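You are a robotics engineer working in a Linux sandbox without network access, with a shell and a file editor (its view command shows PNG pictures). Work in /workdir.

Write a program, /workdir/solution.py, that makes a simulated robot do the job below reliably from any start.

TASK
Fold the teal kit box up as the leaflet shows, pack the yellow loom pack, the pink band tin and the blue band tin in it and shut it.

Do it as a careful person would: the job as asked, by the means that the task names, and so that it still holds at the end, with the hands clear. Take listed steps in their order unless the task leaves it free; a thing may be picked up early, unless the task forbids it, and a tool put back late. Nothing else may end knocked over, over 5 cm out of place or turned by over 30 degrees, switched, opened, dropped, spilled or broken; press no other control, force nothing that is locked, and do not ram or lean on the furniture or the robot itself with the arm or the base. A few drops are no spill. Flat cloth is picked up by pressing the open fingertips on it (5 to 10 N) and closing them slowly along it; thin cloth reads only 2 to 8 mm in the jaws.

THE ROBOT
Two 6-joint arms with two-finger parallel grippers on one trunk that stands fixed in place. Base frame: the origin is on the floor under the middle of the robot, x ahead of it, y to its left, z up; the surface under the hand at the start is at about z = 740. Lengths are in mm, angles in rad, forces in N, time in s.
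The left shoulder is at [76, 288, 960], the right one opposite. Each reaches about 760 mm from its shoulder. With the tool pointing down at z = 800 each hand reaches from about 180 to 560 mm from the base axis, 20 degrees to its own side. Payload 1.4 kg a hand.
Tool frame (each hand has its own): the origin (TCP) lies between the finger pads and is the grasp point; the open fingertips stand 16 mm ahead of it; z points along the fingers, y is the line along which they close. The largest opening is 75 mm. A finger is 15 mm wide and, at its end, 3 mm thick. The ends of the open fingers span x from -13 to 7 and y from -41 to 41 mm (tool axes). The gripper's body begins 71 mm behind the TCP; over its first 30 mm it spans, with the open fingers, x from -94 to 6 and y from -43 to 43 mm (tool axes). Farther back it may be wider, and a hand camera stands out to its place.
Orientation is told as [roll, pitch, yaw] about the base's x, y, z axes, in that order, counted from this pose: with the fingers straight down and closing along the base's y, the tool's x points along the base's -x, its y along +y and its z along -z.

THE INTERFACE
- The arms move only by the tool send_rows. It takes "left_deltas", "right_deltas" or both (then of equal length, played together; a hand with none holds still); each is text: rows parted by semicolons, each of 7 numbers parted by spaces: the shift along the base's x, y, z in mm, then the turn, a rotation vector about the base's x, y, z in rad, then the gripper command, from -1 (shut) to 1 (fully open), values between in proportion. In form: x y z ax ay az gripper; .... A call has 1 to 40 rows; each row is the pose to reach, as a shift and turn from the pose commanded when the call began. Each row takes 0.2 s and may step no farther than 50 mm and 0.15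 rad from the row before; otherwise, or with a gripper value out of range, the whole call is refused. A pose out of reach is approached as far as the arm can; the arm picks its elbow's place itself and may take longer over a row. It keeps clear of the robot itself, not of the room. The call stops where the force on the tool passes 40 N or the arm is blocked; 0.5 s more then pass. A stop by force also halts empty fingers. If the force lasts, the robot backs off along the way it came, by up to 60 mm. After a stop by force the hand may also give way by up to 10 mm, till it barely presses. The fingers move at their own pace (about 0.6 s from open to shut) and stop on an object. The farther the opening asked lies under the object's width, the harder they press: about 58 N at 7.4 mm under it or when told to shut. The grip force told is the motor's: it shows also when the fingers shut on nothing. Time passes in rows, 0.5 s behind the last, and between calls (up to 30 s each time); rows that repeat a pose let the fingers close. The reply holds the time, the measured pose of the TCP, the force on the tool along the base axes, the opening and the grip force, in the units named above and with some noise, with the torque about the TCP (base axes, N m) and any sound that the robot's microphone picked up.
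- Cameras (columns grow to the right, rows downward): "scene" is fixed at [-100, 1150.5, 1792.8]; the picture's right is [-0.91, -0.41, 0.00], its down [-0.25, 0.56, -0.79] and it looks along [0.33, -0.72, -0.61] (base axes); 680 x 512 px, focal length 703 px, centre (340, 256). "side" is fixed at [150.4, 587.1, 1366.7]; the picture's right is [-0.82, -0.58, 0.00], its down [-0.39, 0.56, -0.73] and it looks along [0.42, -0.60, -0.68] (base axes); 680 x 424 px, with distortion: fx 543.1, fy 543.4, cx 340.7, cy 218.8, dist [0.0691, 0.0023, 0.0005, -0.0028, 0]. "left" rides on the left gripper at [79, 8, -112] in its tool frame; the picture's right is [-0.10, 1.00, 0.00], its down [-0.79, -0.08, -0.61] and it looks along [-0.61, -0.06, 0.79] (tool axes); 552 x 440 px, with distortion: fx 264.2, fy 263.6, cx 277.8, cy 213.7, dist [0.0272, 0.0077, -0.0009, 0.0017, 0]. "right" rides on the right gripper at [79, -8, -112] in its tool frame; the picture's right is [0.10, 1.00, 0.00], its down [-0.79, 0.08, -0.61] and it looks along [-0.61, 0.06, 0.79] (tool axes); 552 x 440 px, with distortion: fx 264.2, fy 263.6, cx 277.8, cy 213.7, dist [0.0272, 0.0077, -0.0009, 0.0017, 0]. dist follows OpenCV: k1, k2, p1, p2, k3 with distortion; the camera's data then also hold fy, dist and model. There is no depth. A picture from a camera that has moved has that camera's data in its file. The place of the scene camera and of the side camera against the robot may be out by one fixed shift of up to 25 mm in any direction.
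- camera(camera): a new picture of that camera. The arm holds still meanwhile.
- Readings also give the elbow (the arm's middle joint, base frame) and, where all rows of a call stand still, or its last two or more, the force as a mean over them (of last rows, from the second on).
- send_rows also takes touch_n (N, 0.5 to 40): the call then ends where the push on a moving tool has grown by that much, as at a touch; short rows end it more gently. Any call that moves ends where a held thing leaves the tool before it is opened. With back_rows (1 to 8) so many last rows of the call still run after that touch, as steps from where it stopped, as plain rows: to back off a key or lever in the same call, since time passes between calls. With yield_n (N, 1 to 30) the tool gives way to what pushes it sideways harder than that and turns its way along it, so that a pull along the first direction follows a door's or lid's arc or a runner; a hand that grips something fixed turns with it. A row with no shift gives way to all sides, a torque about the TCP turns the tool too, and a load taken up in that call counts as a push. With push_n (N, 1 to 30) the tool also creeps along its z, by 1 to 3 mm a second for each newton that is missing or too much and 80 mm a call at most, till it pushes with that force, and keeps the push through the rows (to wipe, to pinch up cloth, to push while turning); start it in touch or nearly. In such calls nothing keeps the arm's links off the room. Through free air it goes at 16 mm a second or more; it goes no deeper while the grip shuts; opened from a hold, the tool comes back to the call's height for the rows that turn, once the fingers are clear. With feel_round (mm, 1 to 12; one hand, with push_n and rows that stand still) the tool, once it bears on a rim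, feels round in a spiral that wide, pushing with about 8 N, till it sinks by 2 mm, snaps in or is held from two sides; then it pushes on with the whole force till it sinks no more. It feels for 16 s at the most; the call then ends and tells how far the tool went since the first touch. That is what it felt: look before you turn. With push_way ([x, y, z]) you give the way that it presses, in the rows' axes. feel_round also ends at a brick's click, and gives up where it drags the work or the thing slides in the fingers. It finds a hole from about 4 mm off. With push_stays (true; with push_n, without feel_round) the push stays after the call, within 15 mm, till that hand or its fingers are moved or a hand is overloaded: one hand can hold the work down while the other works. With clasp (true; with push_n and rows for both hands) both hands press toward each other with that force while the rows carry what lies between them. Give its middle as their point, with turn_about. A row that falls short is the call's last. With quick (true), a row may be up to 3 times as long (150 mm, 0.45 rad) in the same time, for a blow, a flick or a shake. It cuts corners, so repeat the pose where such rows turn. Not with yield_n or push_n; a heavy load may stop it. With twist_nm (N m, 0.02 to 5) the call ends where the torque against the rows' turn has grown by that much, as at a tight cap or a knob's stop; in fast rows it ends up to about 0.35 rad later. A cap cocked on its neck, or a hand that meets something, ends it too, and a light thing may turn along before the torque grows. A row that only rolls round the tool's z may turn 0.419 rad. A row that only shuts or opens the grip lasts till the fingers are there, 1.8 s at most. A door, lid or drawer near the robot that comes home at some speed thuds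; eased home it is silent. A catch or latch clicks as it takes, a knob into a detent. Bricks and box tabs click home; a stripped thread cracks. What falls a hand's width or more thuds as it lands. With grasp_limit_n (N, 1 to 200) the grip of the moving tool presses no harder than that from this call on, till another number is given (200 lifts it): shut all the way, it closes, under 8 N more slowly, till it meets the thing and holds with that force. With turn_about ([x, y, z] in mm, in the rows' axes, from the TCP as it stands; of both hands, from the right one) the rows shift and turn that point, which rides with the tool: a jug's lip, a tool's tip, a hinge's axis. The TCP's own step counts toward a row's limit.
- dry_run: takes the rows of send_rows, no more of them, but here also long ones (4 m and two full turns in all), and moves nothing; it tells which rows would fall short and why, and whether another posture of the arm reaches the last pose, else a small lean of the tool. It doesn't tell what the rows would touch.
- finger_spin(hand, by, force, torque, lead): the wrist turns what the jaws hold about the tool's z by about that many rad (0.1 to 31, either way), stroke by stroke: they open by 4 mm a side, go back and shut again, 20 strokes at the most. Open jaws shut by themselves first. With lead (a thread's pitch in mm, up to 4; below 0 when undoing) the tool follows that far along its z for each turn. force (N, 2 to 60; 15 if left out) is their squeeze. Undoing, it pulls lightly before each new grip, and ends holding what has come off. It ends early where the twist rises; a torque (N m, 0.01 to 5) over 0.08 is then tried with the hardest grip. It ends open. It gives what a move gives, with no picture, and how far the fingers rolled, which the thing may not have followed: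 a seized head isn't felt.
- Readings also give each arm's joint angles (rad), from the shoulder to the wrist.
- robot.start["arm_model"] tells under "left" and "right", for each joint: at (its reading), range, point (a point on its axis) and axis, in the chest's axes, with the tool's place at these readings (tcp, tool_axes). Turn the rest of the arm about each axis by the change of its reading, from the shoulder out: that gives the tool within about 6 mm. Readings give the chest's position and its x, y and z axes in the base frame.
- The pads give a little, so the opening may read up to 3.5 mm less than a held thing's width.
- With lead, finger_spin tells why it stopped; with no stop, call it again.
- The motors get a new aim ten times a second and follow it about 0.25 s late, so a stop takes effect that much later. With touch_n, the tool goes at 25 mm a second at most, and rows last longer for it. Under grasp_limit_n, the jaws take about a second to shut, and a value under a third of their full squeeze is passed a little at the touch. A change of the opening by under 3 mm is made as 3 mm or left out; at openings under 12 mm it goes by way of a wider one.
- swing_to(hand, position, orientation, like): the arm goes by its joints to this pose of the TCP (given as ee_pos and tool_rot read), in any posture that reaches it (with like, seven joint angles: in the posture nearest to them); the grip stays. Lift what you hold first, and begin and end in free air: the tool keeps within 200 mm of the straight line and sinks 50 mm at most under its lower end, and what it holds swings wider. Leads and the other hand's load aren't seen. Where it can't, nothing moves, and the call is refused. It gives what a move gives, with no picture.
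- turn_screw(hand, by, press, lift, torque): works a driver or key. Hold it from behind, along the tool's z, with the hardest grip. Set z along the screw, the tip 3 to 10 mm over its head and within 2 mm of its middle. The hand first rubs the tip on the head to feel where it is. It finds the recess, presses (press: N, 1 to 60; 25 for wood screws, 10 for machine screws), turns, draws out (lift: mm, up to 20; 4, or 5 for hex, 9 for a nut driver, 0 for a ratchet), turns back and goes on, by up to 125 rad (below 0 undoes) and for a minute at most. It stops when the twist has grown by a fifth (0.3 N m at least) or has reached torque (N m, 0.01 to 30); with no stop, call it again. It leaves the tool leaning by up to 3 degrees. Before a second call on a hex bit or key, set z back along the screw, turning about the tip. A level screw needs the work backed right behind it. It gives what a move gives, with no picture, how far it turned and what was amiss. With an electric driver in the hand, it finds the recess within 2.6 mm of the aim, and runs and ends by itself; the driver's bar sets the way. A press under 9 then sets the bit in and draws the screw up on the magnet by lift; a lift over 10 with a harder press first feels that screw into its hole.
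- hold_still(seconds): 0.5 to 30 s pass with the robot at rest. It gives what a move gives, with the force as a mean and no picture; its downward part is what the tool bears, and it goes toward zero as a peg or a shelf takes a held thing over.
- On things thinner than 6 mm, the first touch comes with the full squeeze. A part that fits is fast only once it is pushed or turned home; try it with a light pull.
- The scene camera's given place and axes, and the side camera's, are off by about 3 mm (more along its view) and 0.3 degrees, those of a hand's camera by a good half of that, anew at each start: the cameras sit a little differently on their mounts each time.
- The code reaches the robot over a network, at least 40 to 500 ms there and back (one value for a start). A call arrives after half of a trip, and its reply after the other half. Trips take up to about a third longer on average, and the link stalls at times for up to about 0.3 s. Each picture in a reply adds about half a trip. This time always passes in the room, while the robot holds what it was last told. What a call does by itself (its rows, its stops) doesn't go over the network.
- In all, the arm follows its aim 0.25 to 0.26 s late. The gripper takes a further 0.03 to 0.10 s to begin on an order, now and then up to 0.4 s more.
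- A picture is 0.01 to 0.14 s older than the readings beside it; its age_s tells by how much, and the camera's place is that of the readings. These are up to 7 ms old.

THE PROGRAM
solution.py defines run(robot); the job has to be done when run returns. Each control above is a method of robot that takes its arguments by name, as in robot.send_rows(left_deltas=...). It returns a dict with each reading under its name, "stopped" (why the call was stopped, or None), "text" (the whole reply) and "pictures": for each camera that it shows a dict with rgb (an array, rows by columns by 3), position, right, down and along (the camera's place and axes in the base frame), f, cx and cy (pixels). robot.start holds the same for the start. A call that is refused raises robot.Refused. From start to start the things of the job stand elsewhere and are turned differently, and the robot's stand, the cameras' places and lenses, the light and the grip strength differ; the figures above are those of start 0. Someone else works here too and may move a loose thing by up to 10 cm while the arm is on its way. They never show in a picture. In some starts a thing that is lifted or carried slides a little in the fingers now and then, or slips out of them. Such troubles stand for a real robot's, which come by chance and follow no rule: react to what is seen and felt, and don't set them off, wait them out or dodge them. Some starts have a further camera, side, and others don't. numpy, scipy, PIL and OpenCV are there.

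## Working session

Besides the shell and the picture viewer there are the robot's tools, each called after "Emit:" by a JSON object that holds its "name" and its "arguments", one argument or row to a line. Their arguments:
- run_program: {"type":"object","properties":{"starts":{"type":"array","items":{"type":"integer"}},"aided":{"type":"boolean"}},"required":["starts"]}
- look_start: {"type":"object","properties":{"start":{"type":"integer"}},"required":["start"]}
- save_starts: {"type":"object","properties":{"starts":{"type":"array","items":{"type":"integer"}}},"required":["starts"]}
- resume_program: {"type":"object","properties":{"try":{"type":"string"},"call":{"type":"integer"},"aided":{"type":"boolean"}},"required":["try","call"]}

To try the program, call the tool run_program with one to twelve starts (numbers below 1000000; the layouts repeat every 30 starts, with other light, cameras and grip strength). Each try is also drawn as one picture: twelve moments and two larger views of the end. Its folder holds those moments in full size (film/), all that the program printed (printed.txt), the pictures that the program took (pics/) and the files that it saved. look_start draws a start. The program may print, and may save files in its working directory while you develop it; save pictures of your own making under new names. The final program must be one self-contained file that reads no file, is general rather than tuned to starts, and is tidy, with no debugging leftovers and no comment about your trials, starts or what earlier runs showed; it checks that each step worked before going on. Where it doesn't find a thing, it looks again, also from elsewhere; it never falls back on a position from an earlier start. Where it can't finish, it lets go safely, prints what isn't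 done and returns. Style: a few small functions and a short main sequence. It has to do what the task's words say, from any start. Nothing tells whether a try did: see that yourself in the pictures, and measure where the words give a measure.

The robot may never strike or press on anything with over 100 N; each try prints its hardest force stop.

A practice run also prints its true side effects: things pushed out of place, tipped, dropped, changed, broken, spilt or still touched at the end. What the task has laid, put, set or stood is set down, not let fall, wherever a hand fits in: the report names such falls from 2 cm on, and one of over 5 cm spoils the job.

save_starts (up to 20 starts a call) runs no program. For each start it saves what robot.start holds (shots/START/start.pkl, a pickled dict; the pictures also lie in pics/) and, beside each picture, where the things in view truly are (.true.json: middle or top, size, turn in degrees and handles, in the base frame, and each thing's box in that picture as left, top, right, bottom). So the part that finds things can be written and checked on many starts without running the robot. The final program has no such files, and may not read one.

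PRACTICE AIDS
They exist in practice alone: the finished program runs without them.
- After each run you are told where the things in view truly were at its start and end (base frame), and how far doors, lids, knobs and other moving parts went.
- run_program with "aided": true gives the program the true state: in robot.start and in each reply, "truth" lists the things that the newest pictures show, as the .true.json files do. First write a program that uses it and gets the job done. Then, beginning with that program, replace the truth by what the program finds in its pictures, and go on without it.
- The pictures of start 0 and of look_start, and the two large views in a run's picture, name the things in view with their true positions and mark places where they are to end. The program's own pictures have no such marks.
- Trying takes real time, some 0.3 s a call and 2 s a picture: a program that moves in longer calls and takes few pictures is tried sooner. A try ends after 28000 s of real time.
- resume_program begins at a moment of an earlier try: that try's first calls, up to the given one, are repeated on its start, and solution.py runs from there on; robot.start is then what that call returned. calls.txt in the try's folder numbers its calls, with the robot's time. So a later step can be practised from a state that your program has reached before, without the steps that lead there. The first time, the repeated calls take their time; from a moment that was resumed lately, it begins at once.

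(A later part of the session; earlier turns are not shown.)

```bash
cd /workdir; wc -l src/*.py dev/*.py; cat src/a_core.py src/b_see.py
```

```text
   322 src/a_core.py
   188 src/b_see.py
    74 src/c_survey.py
    84 src/d_hands.py
   112 src/e_walls.py
    77 src/f_sides.py
    75 src/g_lid.py
    36 src/h_goods.py
    35 dev/body.py
    47 dev/boxm.py
    28 dev/cal.py
    21 dev/calfit.py
    26 dev/calmod.py
     2 dev/ed.py
    41 dev/fake.py
     9 dev/fk.py
    49 dev/flat.py
    19 dev/fliptest.py
   119 dev/h.py
    38 dev/kin.py
     3 dev/lib.py
    47 dev/maps.py
    49 dev/outline.py
    23 dev/reach.py
    37 dev/refine.py
    30 dev/rig0.py
   129 dev/rig1.py
    18 dev/show.py
   215 dev/steps.py
   393 dev/steps_old.py
    12 dev/tr.py
    32 dev/util.py
  2390 total
"""Folds the teal kit box, packs the loom pack and the two tins in it and shuts it.

Lengths are in mm and angles in degrees, except for joint angles and rotation vectors (rad).
The box frame lies under the middle of the box's floor: x to the right, y toward the lid, z up.
Hand poses are those of the point between the fingertips, written for the right hand in the box
frame; for the left hand they are mirrored.
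"""
import itertools

import cv2
import numpy as np
from numpy.linalg import inv, norm
from scipy.ndimage import map_coordinates
from scipy.optimize import least_squares
from scipy.spatial.transform import Rotation

LEFT, RIGHT = -1, 1
NAME = {LEFT: "left", RIGHT: "right"}
TABLE = 740.0
CARD = 1.5
FREE = (0, 0, 0)


class Trouble(Exception):
    """A step did not work."""


# ---------------------------------------------------------------- poses

def pose(turn=(0, 0, 0), at=(0, 0, 0)):
    matrix = np.eye(4)
    matrix[:3, :3] = cv2.Rodrigues(np.array(turn, float))[0]
    matrix[:3, 3] = at
    return matrix


def shift(x=0, y=0, z=0):
    return pose(at=(x, y, z))


def rx(angle):
    return pose((np.radians(angle), 0, 0))


def ry(angle):
    return pose((0, np.radians(angle), 0))


def rz(angle):
    return pose((0, 0, np.radians(angle)))


def sin(angle):
    return np.sin(np.radians(angle))


def cos(angle):
    return np.cos(np.radians(angle))


def heading(frame):
    return np.degrees(np.arctan2(frame[1, 0], frame[0, 0]))


def apply(frame, points):
    return np.asarray(points) @ frame[:3, :3].T + frame[:3, 3]


def difference(a, b):
    """The shift and the rotation vector that lead from pose a to pose b."""
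    return b[:3, 3] - a[:3, 3], Rotation.from_matrix(b[:3, :3] @ a[:3, :3].T).as_rotvec()


def blend(a, b, share):
    way, turn = difference(a, b)
    return shift(*(a[:3, 3] + way * share)) @ pose(turn * share) @ shift(*-a[:3, 3]) @ a


def steps(a, b, longest, widest):
    way, turn = difference(a, b)
    return int(max(norm(way) / longest, norm(turn) / widest)) + 1


def hand(x=0, y=0, z=0, yaw=0, out=0, front=0):
    """A hand pose. At yaw 0 the camera is in front and the fingers close along x; at 90 it is
    on the outer side. The hand's body leans outward by `out` and to the front by `front`."""
    return shift(x, y, z) @ ry(out) @ rx(front) @ rz(yaw + 90) @ ry(180)


def back(target, distance):
    """The same pose, drawn back along the fingers."""
    return target @ shift(0, 0, -distance)


def mirrored(side, target):
    return np.diag([side, 1, 1, 1.0]) @ target @ np.diag([1, side, 1, 1.0])


TIP = shift(0, 0, 16)


# ---------------------------------------------------------------- the arms

class Arm:
    """One arm's kinematics, its calibration and what it was last told."""

    JOINTS = [0, 1, 3, 4, 5, 6]
    STIFFNESS = np.array([80, 80, 80, 10, 10, 10.0])
    FRICTION = np.array([0.18, 0.42, 0.35, 0.055, 0.048, 0.042])
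    FARTHEST = 110  # with its command much farther off than this, the arm counts as blocked
    # How far joint zeros, the arm's base and its camera's mount may lie from their stated places.
    SPREAD = np.r_[np.radians([1.5, 1, 1, 4, 3, 3, 0.6, 0.9, 3]), 30, 30, 6, np.radians([0.2] * 3), [1.3] * 3]

    def __init__(self, side, start):
        self.side, self.name = side, NAME[side]
        model, chest = start["arm_model"][self.name], np.array(start["chest position"])
        self.home, self.range, points, axes = (np.array(model[key])[self.JOINTS]
                                               for key in ("at", "range", "point", "axis"))
        self.points, self.axes = points + chest, axes / norm(axes, axis=1)[:, None]
        self.tool = pose(Rotation.from_matrix(np.array(model["tool_axes"]).T).as_rotvec(), model["tcp"] + chest)
        self.error, self.sightings = np.zeros(18), []
        self.trim, self.drift = np.zeros(6), np.zeros(6)
        self.told = 75.0
        self.read(start)
        self.rest(self.reading)

    def chain(self, q):
        """The TCP's pose at joint angles q, and each joint's place and axis."""
        frame, points, axes = np.eye(4), [], []
        for point, axis, angle in zip(self.points, self.axes, q - self.home):
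            points.append(apply(frame, point))
            axes.append(frame[:3, :3] @ axis)
            joint = pose(axis * angle)
            joint[:3, 3] = point - joint[:3, :3] @ point
            frame = frame @ joint
        return frame @ self.tool, np.array(points), np.array(axes)

    def solve(self, target, q):
        """Joint angles near q for a TCP pose, and by how much they miss it."""
        for _ in range(40):
            tcp, points, axes = self.chain(q)
            way, turn = difference(tcp, target)
            miss = np.r_[way, 200 * turn]
            if norm(miss) < 0.03:
                break
            jacobian = np.hstack([np.cross(axes, tcp[:3, 3] - points), 200 * axes]).T
            change = np.linalg.solve(jacobian.T @ jacobian + 25 * np.eye(6), jacobian.T @ miss)
            q = q + change * min(1, 0.4 / np.abs(change).max())
        return q, norm(miss)

    def base(self, error=None):
        error = self.error if error is None else error
        return shift(350, 0, TABLE) @ pose(error[6:9], error[9:12]) @ shift(-350, 0, -TABLE)

    def tcp(self, q, error=None):
        """Where the TCP truly is when the joints read q."""
        error = self.error if error is None else error
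        return self.base(error) @ self.chain(q + error[:6])[0]

    def tip(self):
        return self.tcp(self.q) @ TIP

    def reach(self, tip, q, margin=0.01):
        """Joint readings near q that bring the fingertips to a pose, or None."""
        q, miss = self.solve(inv(self.base()) @ tip @ inv(TIP), q + self.error[:6])
        q = q - self.error[:6]
        inside = np.all(q > self.range[:, 0] + margin) and np.all(q < self.range[:, 1] - margin)
        return q if miss < 1 and inside else None

    def levers(self, q):
        """Joint torques per newton at the fingertips."""
        tcp, points, axes = self.chain(q)
        return np.cross(axes, (tcp @ TIP)[:3, 3] - points) / 1000

    def lag(self, q, push):
        """How far the soft joints must be told beyond q to rest there and push so hard."""
        return self.trim + (self.levers(q) @ push + self.drift * self.FRICTION) / self.STIFFNESS

    def plan(self, tip, push):
        """Works out the TCP pose to command for the next row."""
        q = self.reach(tip, self.goal)
        if q is None:
            raise Trouble(f"the {self.name} hand cannot reach far enough")
        self.drift = np.clip(self.drift + (q - self.goal) / 0.003, -1, 1)
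        self.goal, self.aim, self.push = q, tip, push
        tcp = self.chain(q)[0]
        for _ in range(3):
            self.planned = self.chain(q + self.lag(q, push))[0]
            push = push * min(1, self.FARTHEST / norm(difference(tcp, self.planned)[0] + 1e-6))

    def read(self, reply):
        turn = Rotation.from_euler("xyz", reply[self.name + "_tool_rot"]).as_rotvec()
        self.reading = pose(turn, reply[self.name + "_ee_pos"]) @ ry(180)
        self.q = self.solve(self.reading, np.array(reply[self.name + "_joint angles"])[self.JOINTS])[0]
        self.opening = reply[self.name + "_grip_width"]

    def rest(self, command):
        """Drops what was planned: the next move starts from where the hand is."""
        self.command = self.planned = command
        self.goal, self.aim, self.push, self.width = self.q, self.tip(), np.zeros(3), self.told

    def learn(self, mount, camera):
        """Refits the calibration with one more true pose of the hand's camera."""
        self.sightings.append((self.q, mount, camera))

        def misfit(scaled):
            error, parts = scaled * self.SPREAD, [scaled]
            for q, mount, camera in self.sightings:
                to_tip = inv(mount) @ TIP
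                way, turn = difference(self.camera(q, mount, error) @ to_tip, camera @ to_tip)
                parts += [way, 220 * turn]
            return np.concatenate(parts)

        fit = least_squares(misfit, self.error / self.SPREAD, loss="soft_l1", f_scale=2, max_nfev=8)
        self.error = fit.x * self.SPREAD
        self.aim = self.tcp(self.goal) @ TIP

    def camera(self, q, mount, error=None):
        error = self.error if error is None else error
        return self.tcp(q, error) @ mount @ pose(error[12:15], error[15:])


class Rig:
    """The robot, and what is known of the box: its pose and the angles of its folds."""

    def __init__(self, robot):
        self.robot = robot
        self.arms = {side: Arm(side, robot.start) for side in NAME}
        self.box, self.folds = np.eye(4), {}
        self.heard = ""

    def aim(self, side):
        return mirrored(side, inv(self.box) @ self.arms[side].aim)

    def tip(self, side):
        return mirrored(side, inv(self.box) @ self.arms[side].tip())

    def move(self, side, *keys, step=12, wait=1, **options):
        """Leads a hand through keys: each a pose, or (pose, opening) or (pose, opening, push)."""
        self.together({side: keys}, step, wait, **options)

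    def together(self, keys, step=12, wait=1, **options):
        """The same for one or both hands; they arrive at their keys at the same time."""
        arms = [self.arms[side] for side in keys]
        try:
            rows = [row for goals in zip(*keys.values()) for row in self.leg(arms, goals, step)]
            rows += rows[-1:] * wait
            for first in range(0, len(rows), 40):
                self.send(arms, rows[first:first + 40], options)
        except Trouble:
            for arm in arms:
                arm.rest(arm.command)
            raise

    def leg(self, arms, keys, step):
        """The rows up to each arm's next key: for each arm a TCP command and an opening."""
        goals, count = [], 1
        for arm, key in zip(arms, keys):
            target, width, push = (*key, None)[:3] if isinstance(key, tuple) else (key, None, None)
            target = self.box @ mirrored(arm.side, target)
            width = arm.width if width is None else min(width, 75)
            push = arm.push if push is None else self.box[:3, :3] @ np.multiply(push, (arm.side, 1, 1))
            count = max(count, steps(arm.aim, target, step, 0.1),
                        int(max(abs(width - arm.width) / 13, norm(push - arm.push) / 2.6)) + 1)
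            goals.append((target, width, push))
        for left in range(count, 0, -1):
            last = [arm.planned for arm in arms]
            for arm, (target, width, push) in zip(arms, goals):
                arm.width += (width - arm.width) / left
                arm.plan(blend(arm.aim, target, 1 / left), arm.push + (push - arm.push) / left)
            parts = max(steps(old, arm.planned, 48, 0.145) for old, arm in zip(last, arms))
            for part in range(1, parts + 1):
                yield [(blend(old, arm.planned, part / parts), arm.width) for old, arm in zip(last, arms)]

    def send(self, arms, rows, options):
        deltas = {}
        for arm, own in zip(arms, zip(*rows)):
            numbers = [np.r_[(*difference(arm.command, command), width / 37.5 - 1)] for command, width in own]
            deltas[arm.name + "_deltas"] = ";".join(" ".join(f"{v:.4f}" for v in row) for row in numbers)
        if "fall short" in self.robot.dry_run(**deltas)["text"]:
            raise Trouble("a move would fall short")
        reply = self.robot.send_rows(**deltas, **options)
        self.heard += reply["text"]
        for arm, (command, width) in zip(arms, rows[-1]):
            arm.command, arm.told = command, width
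        for arm in self.arms.values():
            arm.read(reply)
        if reply["stopped"]:
            for arm in self.arms.values():
                arm.rest(arm.reading)
            raise Trouble(f"the move was stopped: {reply['stopped']}")

    def grasp(self, side, force=200):
        """Shuts the fingers with no more than that force; returns the opening."""
        self.move(side, (self.aim(side), 0), wait=3, grasp_limit_n=force)
        for _ in range(4):
            before = self.arms[side].opening
            self.move(side, self.aim(side), wait=0)
            if before - self.arms[side].opening < 0.5:
                break
        return self.arms[side].opening

    def settle(self, side, tolerance=1.0):
        """Takes out what a free hand lies off its aim."""
        arm = self.arms[side]
        for _ in range(2):
            if norm(arm.tip()[:3, 3] - arm.aim[:3, 3]) < tolerance:
                break
            miss = arm.goal - arm.q
            arm.trim = np.clip(arm.trim + 0.7 * miss * (miss * arm.drift > 0), -0.012, 0.012)
            arm.drift = np.where(np.abs(miss) > 0.0008, np.sign(miss), arm.drift)
            self.move(side, self.aim(side), wait=1)

    def view(self, camera):
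        """A new picture of a hand's camera (given by its side) or of a fixed one (by name)."""
        name = NAME.get(camera, camera)
        view = View(self.robot.camera(camera=name)["pictures"][name])
        if camera in NAME:
            arm = self.arms[camera]
            view.mount = inv(arm.reading) @ view.pose
            view.pose = arm.camera(arm.q, view.mount)
        return view


# ---------------------------------------------------------------- the box's shape

def symmetric(half):
    return half + [(-x, y) for x, y in reversed(half)]


def blank_panels():
    """For each panel of the flat blank: its parent, a point of its crease, its way out, its rim."""
    panels = {
        "floor": (None, (0, 0), (0, 1), symmetric([(85.7, -51), (85.7, 51)])),
        "front": ("floor", (0, -51), (0, -1), symmetric([(7.5, -94), (10.5, -101.2), (83.3, -101.2), (83.3, -51)])),
        "back": ("floor", (0, 51), (0, 1), symmetric([(83.3, 51), (83.3, 100), (77.2, 101)])),
        "lid": ("back", (0, 101), (0, 1), symmetric([(77.2, 101), (77.2, 200.6)])),
        "tuck": ("lid", (0, 200.6), (0, 1), symmetric([(72, 200.6), (72, 228), (65.6, 241.5), (52, 245.8)]))}
    ear = [(83.3, 53), (129.8, 56.7), (129.8, 83.8), (105, 98.3), (83.3, 99.6)]
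    wing = [(77.2, 103.5), (86, 106), (96.4, 113), (107.5, 127), (118.5, 146), (118.5, 182), (77.2, 196.5)]
    for side in NAME:
        for name, parent, rim in (
                ("front ear", "front", [(x, -y) for x, y in ear]), ("back ear", "back", ear), ("wing", "lid", wing),
                ("outer", "floor", [(85.7, -52.6), (135.7, -52.6), (135.7, 52.6), (85.7, 52.6)]),
                ("top", ("outer", side), [(135.7, -48.8), (140.4, -48.6), (140.4, 48.6), (135.7, 48.8)]),
                ("inner", ("top", side), [(140.4, -48.6), (189, -45.7), (189, 45.7), (140.4, 48.6)])):
            rim = [(side * x, y) for x, y in rim]
            panels[name, side] = parent, rim[0], (side, 0), rim
    return panels


def rim_samples(rim, spacing=3.0):
    """Points along a rim, each with the rim's direction and its outward normal."""
    rim = np.array(rim, float)
    sense = np.sign(cv2.contourArea(rim.astype(np.float32), True))
    for a, b in zip(rim, np.roll(rim, -1, 0)):
        along = (b - a) / norm(b - a)
        for t in np.linspace(0, 1, int(norm(b - a) / spacing) + 2)[:-1]:
            yield [*(a + t * (b - a)), 0], [*along, 0], [sense * along[1], -sense * along[0], 0]


PANELS = blank_panels()
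RIMS = [np.array(list(rim_samples(panel[3]))) for panel in PANELS.values()]
OWNER = np.concatenate([np.full(len(rim), i) for i, rim in enumerate(RIMS)])
SAMPLES = np.concatenate(RIMS)


def panel_frames(folds):
    frames = {None: shift(z=CARD / 2)}
    for name, (parent, crease, way, _) in PANELS.items():
        turn = np.radians(folds.get(name, 0)) * np.array([way[1], -way[0], 0])
        frames[name] = frames[parent] @ shift(*crease) @ pose(turn) @ shift(*np.negative(crease))
    return np.array([frames[name] for name in PANELS])


def placed(frames, owner, points):
    return np.einsum("nij,nj->ni", frames[owner, :3, :3], points) + frames[owner, :3, 3]


# ---------------------------------------------------------------- seeing the box

class View:
    """A picture with its camera. `card` is 1 on teal, -1 on the light table and 0 where unsure."""

    def __init__(self, picture):
        self.rgb = picture["rgb"].astype(np.float32)
        axes = np.array([picture["right"], picture["down"], picture["along"]]).T
        self.pose = pose(Rotation.from_matrix(axes).as_rotvec(), picture["position"])
        self.focal = np.array([picture["f"], picture.get("fy", picture["f"])])
        self.centre = np.array([picture["cx"], picture["cy"]])
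        self.lens = picture.get("dist", np.zeros(5))
        smooth = cv2.GaussianBlur(self.rgb, (0, 0), 0.8) + 6
        cyan = smooth[..., 1:].mean(2)
        self.teal = (cyan - smooth[..., 0]) / (cyan + smooth[..., 0])
        light = np.clip((smooth[..., 0] - 70) / 25, 0, 1)
        self.card = np.clip((self.teal - 0.15) / 0.08, -light, 1)

    def project(self, points, camera=None):
        local = apply(inv(self.pose if camera is None else camera), points)
        depth = np.maximum(local[..., 2], 1)
        x, y = np.clip(local[..., 0] / depth, -3, 3), np.clip(local[..., 1] / depth, -3, 3)
        k1, k2, p1, p2, k3 = self.lens
        r = x * x + y * y
        gain = 1 + r * (k1 + r * (k2 + r * k3))
        return np.stack([x * gain + 2 * p1 * x * y + p2 * (r + 2 * x * x),
                         y * gain + 2 * p2 * x * y + p1 * (r + 2 * y * y)], -1) * self.focal + self.centre


def pick(image, pixels, outside=0.0):
    return map_coordinates(image, [pixels[..., 1], pixels[..., 0]], order=1, cval=outside)


def beyond(name, folds):
    """Whether a panel moves with one of these folds."""
    return name is not None and (name in folds or beyond(PANELS[name][0], folds))


def outline(view, box, folds, without=()):
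    """The box's silhouette: for each point its panel, its place on that, its pixel and normal."""
    shown = np.array([not beyond(name, without) for name in PANELS])
    frames = box @ panel_frames(folds)
    point, along, outward = SAMPLES[:, 0], SAMPLES[:, 1], SAMPLES[:, 2]
    at, ahead, outside, above = (view.project(placed(frames, OWNER, point + d)) for d in (0, along, outward, (0, 0, 1)))
    normal = (ahead - at)[:, ::-1] * (1, -1)
    normal /= norm(normal, axis=1)[:, None] + 1e-9
    normal *= np.sign(((outside - at) * normal).sum(1))[:, None]
    face = np.sign(((above - at) * normal).sum(1))[:, None] * CARD / 2
    mask = np.zeros(view.card.shape, np.uint8)
    for index in np.flatnonzero(shown):
        cv2.fillPoly(mask, [np.int32(at[OWNER == index] * 8)], 1, shift=3)
    at = at + face * (above - at)
    keep = np.all([pick(mask, at + d * normal, 1) == 0 for d in (2.5, 5)], 0) & shown[OWNER]
    return OWNER[keep], (point + face * (0, 0, 1))[keep], at[keep], normal[keep]


def agreement(view, box, folds):
    """How many points of the silhouette have card inside and table outside, less those reversed."""
    _, _, at, normal = outline(view, box, folds)
    return (pick(view.card, at - 3 * normal) - pick(view.card, at + 3 * normal)).sum() / 2


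def search(view, box, folds, reach, turn, without=()):
    """The best pose of the box on the table within so many mm and degrees of the given one."""
    while reach > 3:
        owner, points, at, normal = outline(view, box, folds, without)
        if len(owner) < 20:
            break
        some = np.linspace(0, len(owner) - 1, 150).astype(int)
        points = placed(panel_frames(folds), owner[some], points[some])
        count = 21 if reach > 40 else 9
        gap = 2 * reach / (count - 1) * view.focal[0] / norm(view.pose[:3, 3] - box[:3, 3])
        card = cv2.GaussianBlur(view.card, (0, 0), max(gap / 2.5, 1))
        steps = np.linspace(-reach, reach, count)
        ways = np.array([(x, y, 0) for x in steps for y in steps])
        best = []
        for angle in np.linspace(-turn, turn, count):
            pixels = view.project(apply(box @ rz(angle), points) + ways[:, None])
            across = normal[some] * max(gap * 0.6, 2.5)
            score = (pick(card, pixels - across) - pick(card, pixels + across)).sum(1)
            best.append((score.max(), angle, ways[score.argmax()]))
        _, angle, way = max(best, key=lambda each: each[0])
        box = shift(*way) @ box @ rz(angle)
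        reach, turn = reach * 2.5 / (count - 1), turn * 3 / (count - 1)
    return box


def edges(view, at, normal, span):
    """Where the picture changes from card to table within `span` pixels of each point."""
    steps = np.arange(-span - 3, span + 3.1, 0.5)
    line = at[:, None] + steps[:, None] * normal[:, None]
    teal, red = pick(view.teal, line, np.nan), pick(view.rgb[..., 0], line, np.nan)
    valid = (teal[:, :-12] - teal[:, 12:] > 0.15) & (red[:, 12:] > red[:, :-12] * 1.6 + 10) & (red[:, 12:] > 70)
    strength = np.nan_to_num(valid * (red[:, 7:-5] - red[:, 5:-7]))
    best = strength.argmax(1)
    ramp = np.take_along_axis(red, best[:, None] + np.arange(13), 1)
    low, high = ramp[:, :2].mean(1)[:, None], ramp[:, -2:].mean(1)[:, None]
    offset = steps[best] + 6.05 - 0.5 * np.clip((ramp - low) / (high - low + 1e-6), 0, 1).sum(1)
    return at + np.nan_to_num(offset)[:, None] * normal, (strength.max(1) > 8) & np.isfinite(offset)


def refine(view, box, folds, loose=(), camera_spread=(0.004, 1.2), box_spread=20.0):
    """Fits the camera's pose, the box's pose and the loose folds to the edges in the picture.
    Returns them with the number of edge points that agree."""
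    spread = np.r_[np.repeat(camera_spread, 3), box_spread, box_spread, box_spread / 2, [15] * len(loose)]
    start, scaled, agreeing = view.pose, np.zeros(len(spread)), 0

    def state(scaled):
        x = scaled * spread
        angles = {**folds, **{name: folds.get(name, 0) + d for name, d in zip(loose, x[9:])}}
        return start @ pose(x[:3], x[3:6]), box @ shift(x[6], x[7]) @ rz(x[8]), angles

    for span in (12, 7, 4, 2):
        view.pose, *shape = state(scaled)
        owner, points, at, normal = outline(view, *shape)
        target, found = edges(view, at, normal, span)
        if found.sum() < 25:
            agreeing = 0
            break
        owner, points, target, normal = owner[found], points[found], target[found], normal[found]

        def misfit(scaled):
            camera, place, angles = state(scaled)
            pixels = view.project(placed(place @ panel_frames(angles), owner, points), camera)
            off, soft = ((pixels - target) * normal).sum(1), max(span / 5, 0.5)
            return np.r_[np.sign(off) * np.sqrt(np.log1p((off / soft) ** 2)) * 0.4, scaled]

        fit = least_squares(misfit, scaled, method="lm", max_nfev=12 * len(scaled))
        scaled, agreeing = fit.x, int((np.abs(fit.fun[:len(owner)]) < 0.55).sum())
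    view.pose = start
    return (*state(scaled), agreeing)
```

```bash
cd /workdir; cat src/c_survey.py src/d_hands.py src/e_walls.py
```

```text
# ---------------------------------------------------------------- finding the blank

def spot(x, y, turn=0):
    """A box frame at a place on the table, turned by so much from facing the robot."""
    return shift(x, y, TABLE) @ rz(turn - 90)


def seen_from(rig, side, frame):
    """Turns hand poses in another box frame into poses in the present one."""
    flip = np.diag([side, 1, 1, 1.0])
    return flip @ inv(rig.box) @ frame @ flip


def stand_aside(rig, *sides):
    keys = {}
    for side in sides:
        frame = spot(330, np.clip(rig.box[1, 3], 0, 200))
        keys[side] = [(seen_from(rig, side, frame) @ hand(260, -20, 170, 30, 5, 15), None, FREE)]
    rig.together(keys, step=40, wait=0)


def find_blank(rig):
    """The blank's rough pose, from the pictures at the start or else from new ones."""
    views = [View(picture) for picture in rig.robot.start["pictures"].values()]
    rig.box = spot(360, 130)
    for again in (False, True):
        if again:
            stand_aside(rig, LEFT, RIGHT)
            views = [rig.view(name) for name in rig.robot.start["pictures"]]
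        found = [(search(view, rig.box, {}, 240, 60), view) for view in views]
        box, view = max(found, key=lambda each: agreement(each[1], each[0], {}))
        if agreement(view, box, {}) > 220:
            rig.box = box
            return
    raise Trouble("the flat box was not found")


def calibrate(rig, side):
    """Looks at the blank from several postures to learn where the hand truly is."""
    arm = rig.arms[side]
    frame = spot(np.clip(rig.box[0, 3] + 40, 365, 390), np.clip(rig.box[1, 3], 40, 160 if side == LEFT else 110))
    for x, y, z, *turns in ((30, -30, 120, 0, 0, 15), (90, -20, 85, -10, 40, 5), (30, 0, 70, 10, 0, 28),
                            (60, -20, 110, 45, -5, 15), (110, 10, 80, 50, 25, 22), (130, 30, 110, 90, 10, 10),
                            (100, 0, 70, 90, 38, 10), (70, 20, 70, 70, 15, -8)):
        rig.move(side, (seen_from(rig, side, frame) @ hand(x, y, z, *turns), 30), step=35, wait=2)
        view = rig.view(side)
        view.pose = rig.box @ inv(search(view, rig.box, {}, 40 if arm.sightings else 90, 10)) @ view.pose
        camera, _, _, agreeing = refine(view, rig.box, {}, camera_spread=(0.05, 15), box_spread=0.01)
        if agreeing > 110:
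            arm.learn(view.mount, camera)
    stand_aside(rig, side)
    if len(arm.sightings) < 5:
        raise Trouble(f"the {arm.name} hand's camera does not show the box well enough")


def survey(rig):
    find_blank(rig)
    stand_aside(rig, LEFT, RIGHT)
    for side in NAME:
        calibrate(rig, side)


def look(rig, side, *loose):
    """Finds the box anew with a hand's camera, and measures the loose folds."""
    frame = spot(np.clip(rig.box[0, 3] + 20, 340, 390), rig.box[1, 3])
    rig.move(side, (seen_from(rig, side, frame) @ hand(190, -20, 130, 60, 15, 10), 75, FREE), step=35, wait=2)
    view = rig.view(side)
    box = search(view, rig.box, rig.folds, 110, 25, without=loose)
    for name in loose:
        rig.folds[name] = max(range(-40, 140, 2), key=lambda angle: agreement(view, box, {**rig.folds, name: angle}))
    _, rig.box, rig.folds, agreeing = refine(view, box, rig.folds, loose)
    return agreeing


# ---------------------------------------------------------------- holding and moving the box

def lowest(target, width=0):
    """How far the lowest corner of the fingertips lies under the point between them."""
    return -min((target[:3, :3] @ (x, y, 0))[2] for x in (-5, 6) for y in (-3 - width / 2, 3 + width / 2))


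def on_card(target, width=0):
    return shift(z=CARD + lowest(target, width) - 1) @ target


def press_on(rig, side, x, y, width=64, force=18):
    """Presses both fingertips on flat card, with the hand leaning out of the other's way."""
    target = on_card(shift(x, y) @ rz(np.interp(rig.box[:2, 3].sum(), (500, 620), (0, -25))) @ hand(yaw=90, out=38), width)
    rig.move(side, (back(shift(z=50) @ target, 40), width, FREE), shift(z=12) @ target, step=30, wait=0)
    rig.move(side, target, (target, None, (0, 0, -1.5)), (target, None, (0, 0, -force)), step=5)


def lift_off(rig, *sides):
    rig.together({side: [(rig.aim(side), None, FREE), shift(z=12) @ rig.aim(side),
                         back(shift(z=45) @ rig.aim(side), 25)] for side in sides}, step=25, wait=0)


def drag(rig, goal):
    """Slides the open blank to a new place under the fingertips of both hands."""
    starts, ends, far = {}, {}, np.clip((rig.box[0, 3] - 290) / 100, 0, 1)
    for side in NAME:
        turned = seen_from(rig, side, spot(0, 0)) @ hand(yaw=75, out=28, front=12 * far)
        turned[:3, 3] = 0
        place = (112 - side * np.interp(rig.box[1, 3], (90, 170), (30, 0)), 25 - 35 * far, 0)
        starts[side] = shift(*place) @ on_card(turned)
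        ends[side] = shift(*apply(seen_from(rig, side, goal), place)) @ on_card(turned)
    rig.together({side: [(back(at, 70), 0, FREE), shift(z=12) @ at] for side, at in starts.items()}, step=30, wait=0)
    rig.together({side: [at, (at, None, (0, 0, -1.5)), (at, None, (0, 0, -5))] for side, at in starts.items()}, step=5)
    keys = {}
    for side in NAME:
        way, off = ends[side][:3, 3] - starts[side][:3, 3], rig.tip(side)[:3, 3] - starts[side][:3, 3]
        off = shift(*off[:2])
        keys[side] = [(off @ starts[side], None, 1.8 * way / max(norm(way), 5) - (0, 0, 5)), off @ ends[side]]
    rig.together(keys, step=12)
    rig.box = goal
    for arm in rig.arms.values():
        arm.aim = arm.tip()
    lift_off(rig, LEFT, RIGHT)


def bring(rig, goal, *loose):
    """Drags the blank till it is seen to lie near the goal."""
    for _ in range(3):
        way, turn = difference(rig.box, goal)
        if norm(way) < 20 and norm(turn) < 0.1:
            break
        drag(rig, goal)
        look(rig, LEFT, *loose)


def clamp(rig, side, grip):
    """Shuts the fingers on the front wall and presses the box on the table."""
    rig.move(side, (grip, 0), (grip, None, FREE), wait=2)
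    if not 0.5 < rig.arms[side].opening < 3:
        raise Trouble("the front wall is not between the fingers")
    rig.move(side, (grip, None, (0, 0, -15)))


def grab(rig, side, out=48):
    """Takes the box by its upright front wall."""
    grip = hand(50, -51, 38, 90, out)
    rig.move(side, (back(shift(z=40) @ grip, 30), 30, FREE), back(grip, 35), grip, step=20, wait=0)
    clamp(rig, side, grip)


def let_go(rig, side, *then):
    aim = rig.aim(side)
    rig.move(side, (aim, None, FREE), (aim, rig.arms[side].opening + 18), aim, back(aim, 55), *then, step=20, wait=0)


def carry(rig, side, goal):
    """Moves the box by its front wall, just clear of the table."""
    grip = rig.aim(side)
    moved = seen_from(rig, side, goal) @ grip
    rig.move(side, (grip, None, FREE), shift(z=3) @ grip, shift(z=3) @ moved, moved, (moved, None, (0, 0, -15)), wait=2)
    rig.box = goal


# ---------------------------------------------------------------- the front and back walls

def flip(rig, crease, y, length, grip):
    """Raises a flat flap on the left by the grip of one finger pad on its edge, and pinches it."""
    turned = hand(out=4, front=6)

    def pad(reach, height):
        return shift(crease + reach, y, height + lowest(turned)) @ turned @ shift(0, 27.5)

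    def stroke(force):
        rig.move(LEFT, (pad(length + 10, 12), 55, FREE), step=20, wait=0)
        rig.move(LEFT, pad(length + 9, 1), (pad(length + 8, -1), None, (0, 0, -2)), step=4)
        table = (rig.tip(LEFT) - pad(0, 0))[2, 3]

        def arc(angle, force, under=0):
            across = min(angle / 10, 1.5)
            push = (-force * cos(angle) - across * sin(angle), 0, across * cos(angle) - force * sin(angle))
            return pad(length * cos(angle), table + length * sin(angle) - under), None, push

        rig.move(LEFT, (pad(length, table), None, (-2, 0, -2)), (pad(length, table), None, (-force, 0, -2)), step=4)
        rig.move(LEFT, arc(0, force), arc(15, force), arc(32, force), step=4)
        return arc(45, 4, 2), arc(58, 2, 4), arc(72, 1, 9)

    for force in (9, 11, 13):
        rig.move(LEFT, (pad(length + 10, 50), 55, FREE), step=35, wait=0)
        # The first stroke only sets the edge off the table, so that the second takes it higher on the pad.
        stroke(force)
        rig.move(LEFT, (pad(length, 22), None, FREE), wait=0)
        rig.move(LEFT, *stroke(7), step=5, wait=0)
        rig.move(LEFT, (shift(-15) @ grip, None, FREE), (grip, 4), (grip, 0), step=7, wait=2)
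        if 0.5 < rig.arms[LEFT].opening < 3:
            return
    raise Trouble("a flap did not come off the table")


def drop_flap(rig):
    aim = rig.aim(LEFT)
    rig.move(LEFT, (aim, None, FREE), (shift(14) @ aim, 50), back(shift(25) @ aim, 45), wait=0)


def start_back_wall(rig, goal):
    """Lifts the lid by a wing, takes the box to `goal` and there bends the back wall half way up."""
    grip = hand(77.2, 158, 20, 0, 6, 0)

    def held(wall, lid):
        return shift(0, 51 + 50 * cos(wall), 50 * sin(wall)) @ rx(lid) @ shift(0, -101) @ grip

    press_on(rig, RIGHT, 58, np.interp(rig.box[:2, 3].sum(), (520, 570), (120, 80)))
    flip(rig, 77.2, 164, 41.3, grip)
    lift_off(rig, RIGHT)
    stand_aside(rig, RIGHT)
    rig.move(LEFT, *[seen_from(rig, LEFT, blend(rig.box, goal, share ** 2)) @ held(15 * share, 56 * share)
                     for share in np.linspace(0, 1, 8)])
    rig.box = goal @ shift(0, -4)
    press_on(rig, RIGHT, 60, 0)
    rig.move(LEFT, (held(45, 56), None, (0, -0.5, 0.5)), (held(65, 56), None, (0, -1.5, 0.5)), (held(85, 56), None, (0, -2.2, 0)))
    rig.move(LEFT, (held(60, 52), None, FREE), held(38, 42), wait=0)
    drop_flap(rig)
    rig.folds.update({"back": 37, ("wing", LEFT): 43})


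def start_front_wall(rig):
    """Bends the front wall by its ear, far enough for a finger to get behind its edge."""
    grip, crease = hand(83.3, -77, 22, 0, 6, 12), shift(0, -51)

    def held(wall):
        return crease @ rx(-wall) @ inv(crease) @ grip

    rig.move(LEFT, hand(125, 20, 110, 0, 6, 6), step=30, wait=0)
    flip(rig, 83.3, -70, 46.5, grip)
    rig.move(LEFT, held(14), held(28), held(46), wait=2)
    rig.move(LEFT, held(22), wait=0)
    drop_flap(rig)
    lift_off(rig, RIGHT)
    rig.folds.update({"front": 19, ("front ear", LEFT): 45})


def fold_back_wall(rig):
    """Pushes the back wall so far over that it springs back to upright. The finger starts behind
    the lid, since it would bend the ear if it came behind the wall while that leans back."""
    def finger(y, z, ahead=0, down=0, out=50):
        return hand(64, y, z, 0, out, 3), 0, (0, -ahead, -down)

    press_on(rig, RIGHT, 155, 0)
    rig.move(LEFT, (hand(180, 100, 70, 0, 35, 20), 0), hand(150, 112, 14, 0, 39, 16), step=25, wait=0)
    rig.move(LEFT, finger(112, 14), finger(105, 35), finger(85, 55, 0.7), finger(60, 65, 1.2), finger(46, 62, 1.5))
    rig.move(LEFT, finger(48, 42, 2.2), finger(38, 40, 2.6), finger(26, 36, 2.8, 1), finger(18, 28, 2.8, 2.5, 44),
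             finger(14, 20, 3.8, 6, 30), finger(11, 13, 4.2, 8, 18), step=8)
    for force in range(9, 30):
        _, y, z = rig.tip(LEFT)[:3, 3]
        if np.degrees(np.arctan2(z, y - 51)) > 159:
            break
        rig.move(LEFT, finger(11, 13, min(3 + force / 7, 5), force, 18))
    rig.move(LEFT, finger(14, 20, 3, 6, 25), finger(16, 28, 1, 2, 40), finger(30, 38), finger(50, 42), finger(72, 40),
             hand(160, 85, 45, 0, 38, 17), wait=0)
    lift_off(rig, RIGHT)
    rig.folds.update({"back": 88, ("wing", LEFT): 35, ("front ear", LEFT): 38, ("back ear", LEFT): -20, ("back ear", RIGHT): -20})


def raise_front_wall(rig):
    """Pushes the front wall upright with one finger and takes the box by it."""
    def pad(wall, radius=49, under=10, front=16):
        return hand(50, -51 - radius * cos(wall), radius * sin(wall) - under, 90, 38, front) @ shift(0, -18)

    press_on(rig, RIGHT, 62, 0)
    rig.move(LEFT, (shift(z=55) @ pad(15, 62), 36), pad(15, 62), step=20, wait=0)
    rig.move(LEFT, *[(pad(wall), None, (0, 1.5, 0.5)) for wall in (18, 30, 45, 60, 72)], (pad(90, 44, 10, 5), None, (0, 2.4, 0)), step=7)
    rig.folds["front"] = 90
    clamp(rig, LEFT, hand(50, -51, 33, 90, 38))
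    lift_off(rig, RIGHT)
```

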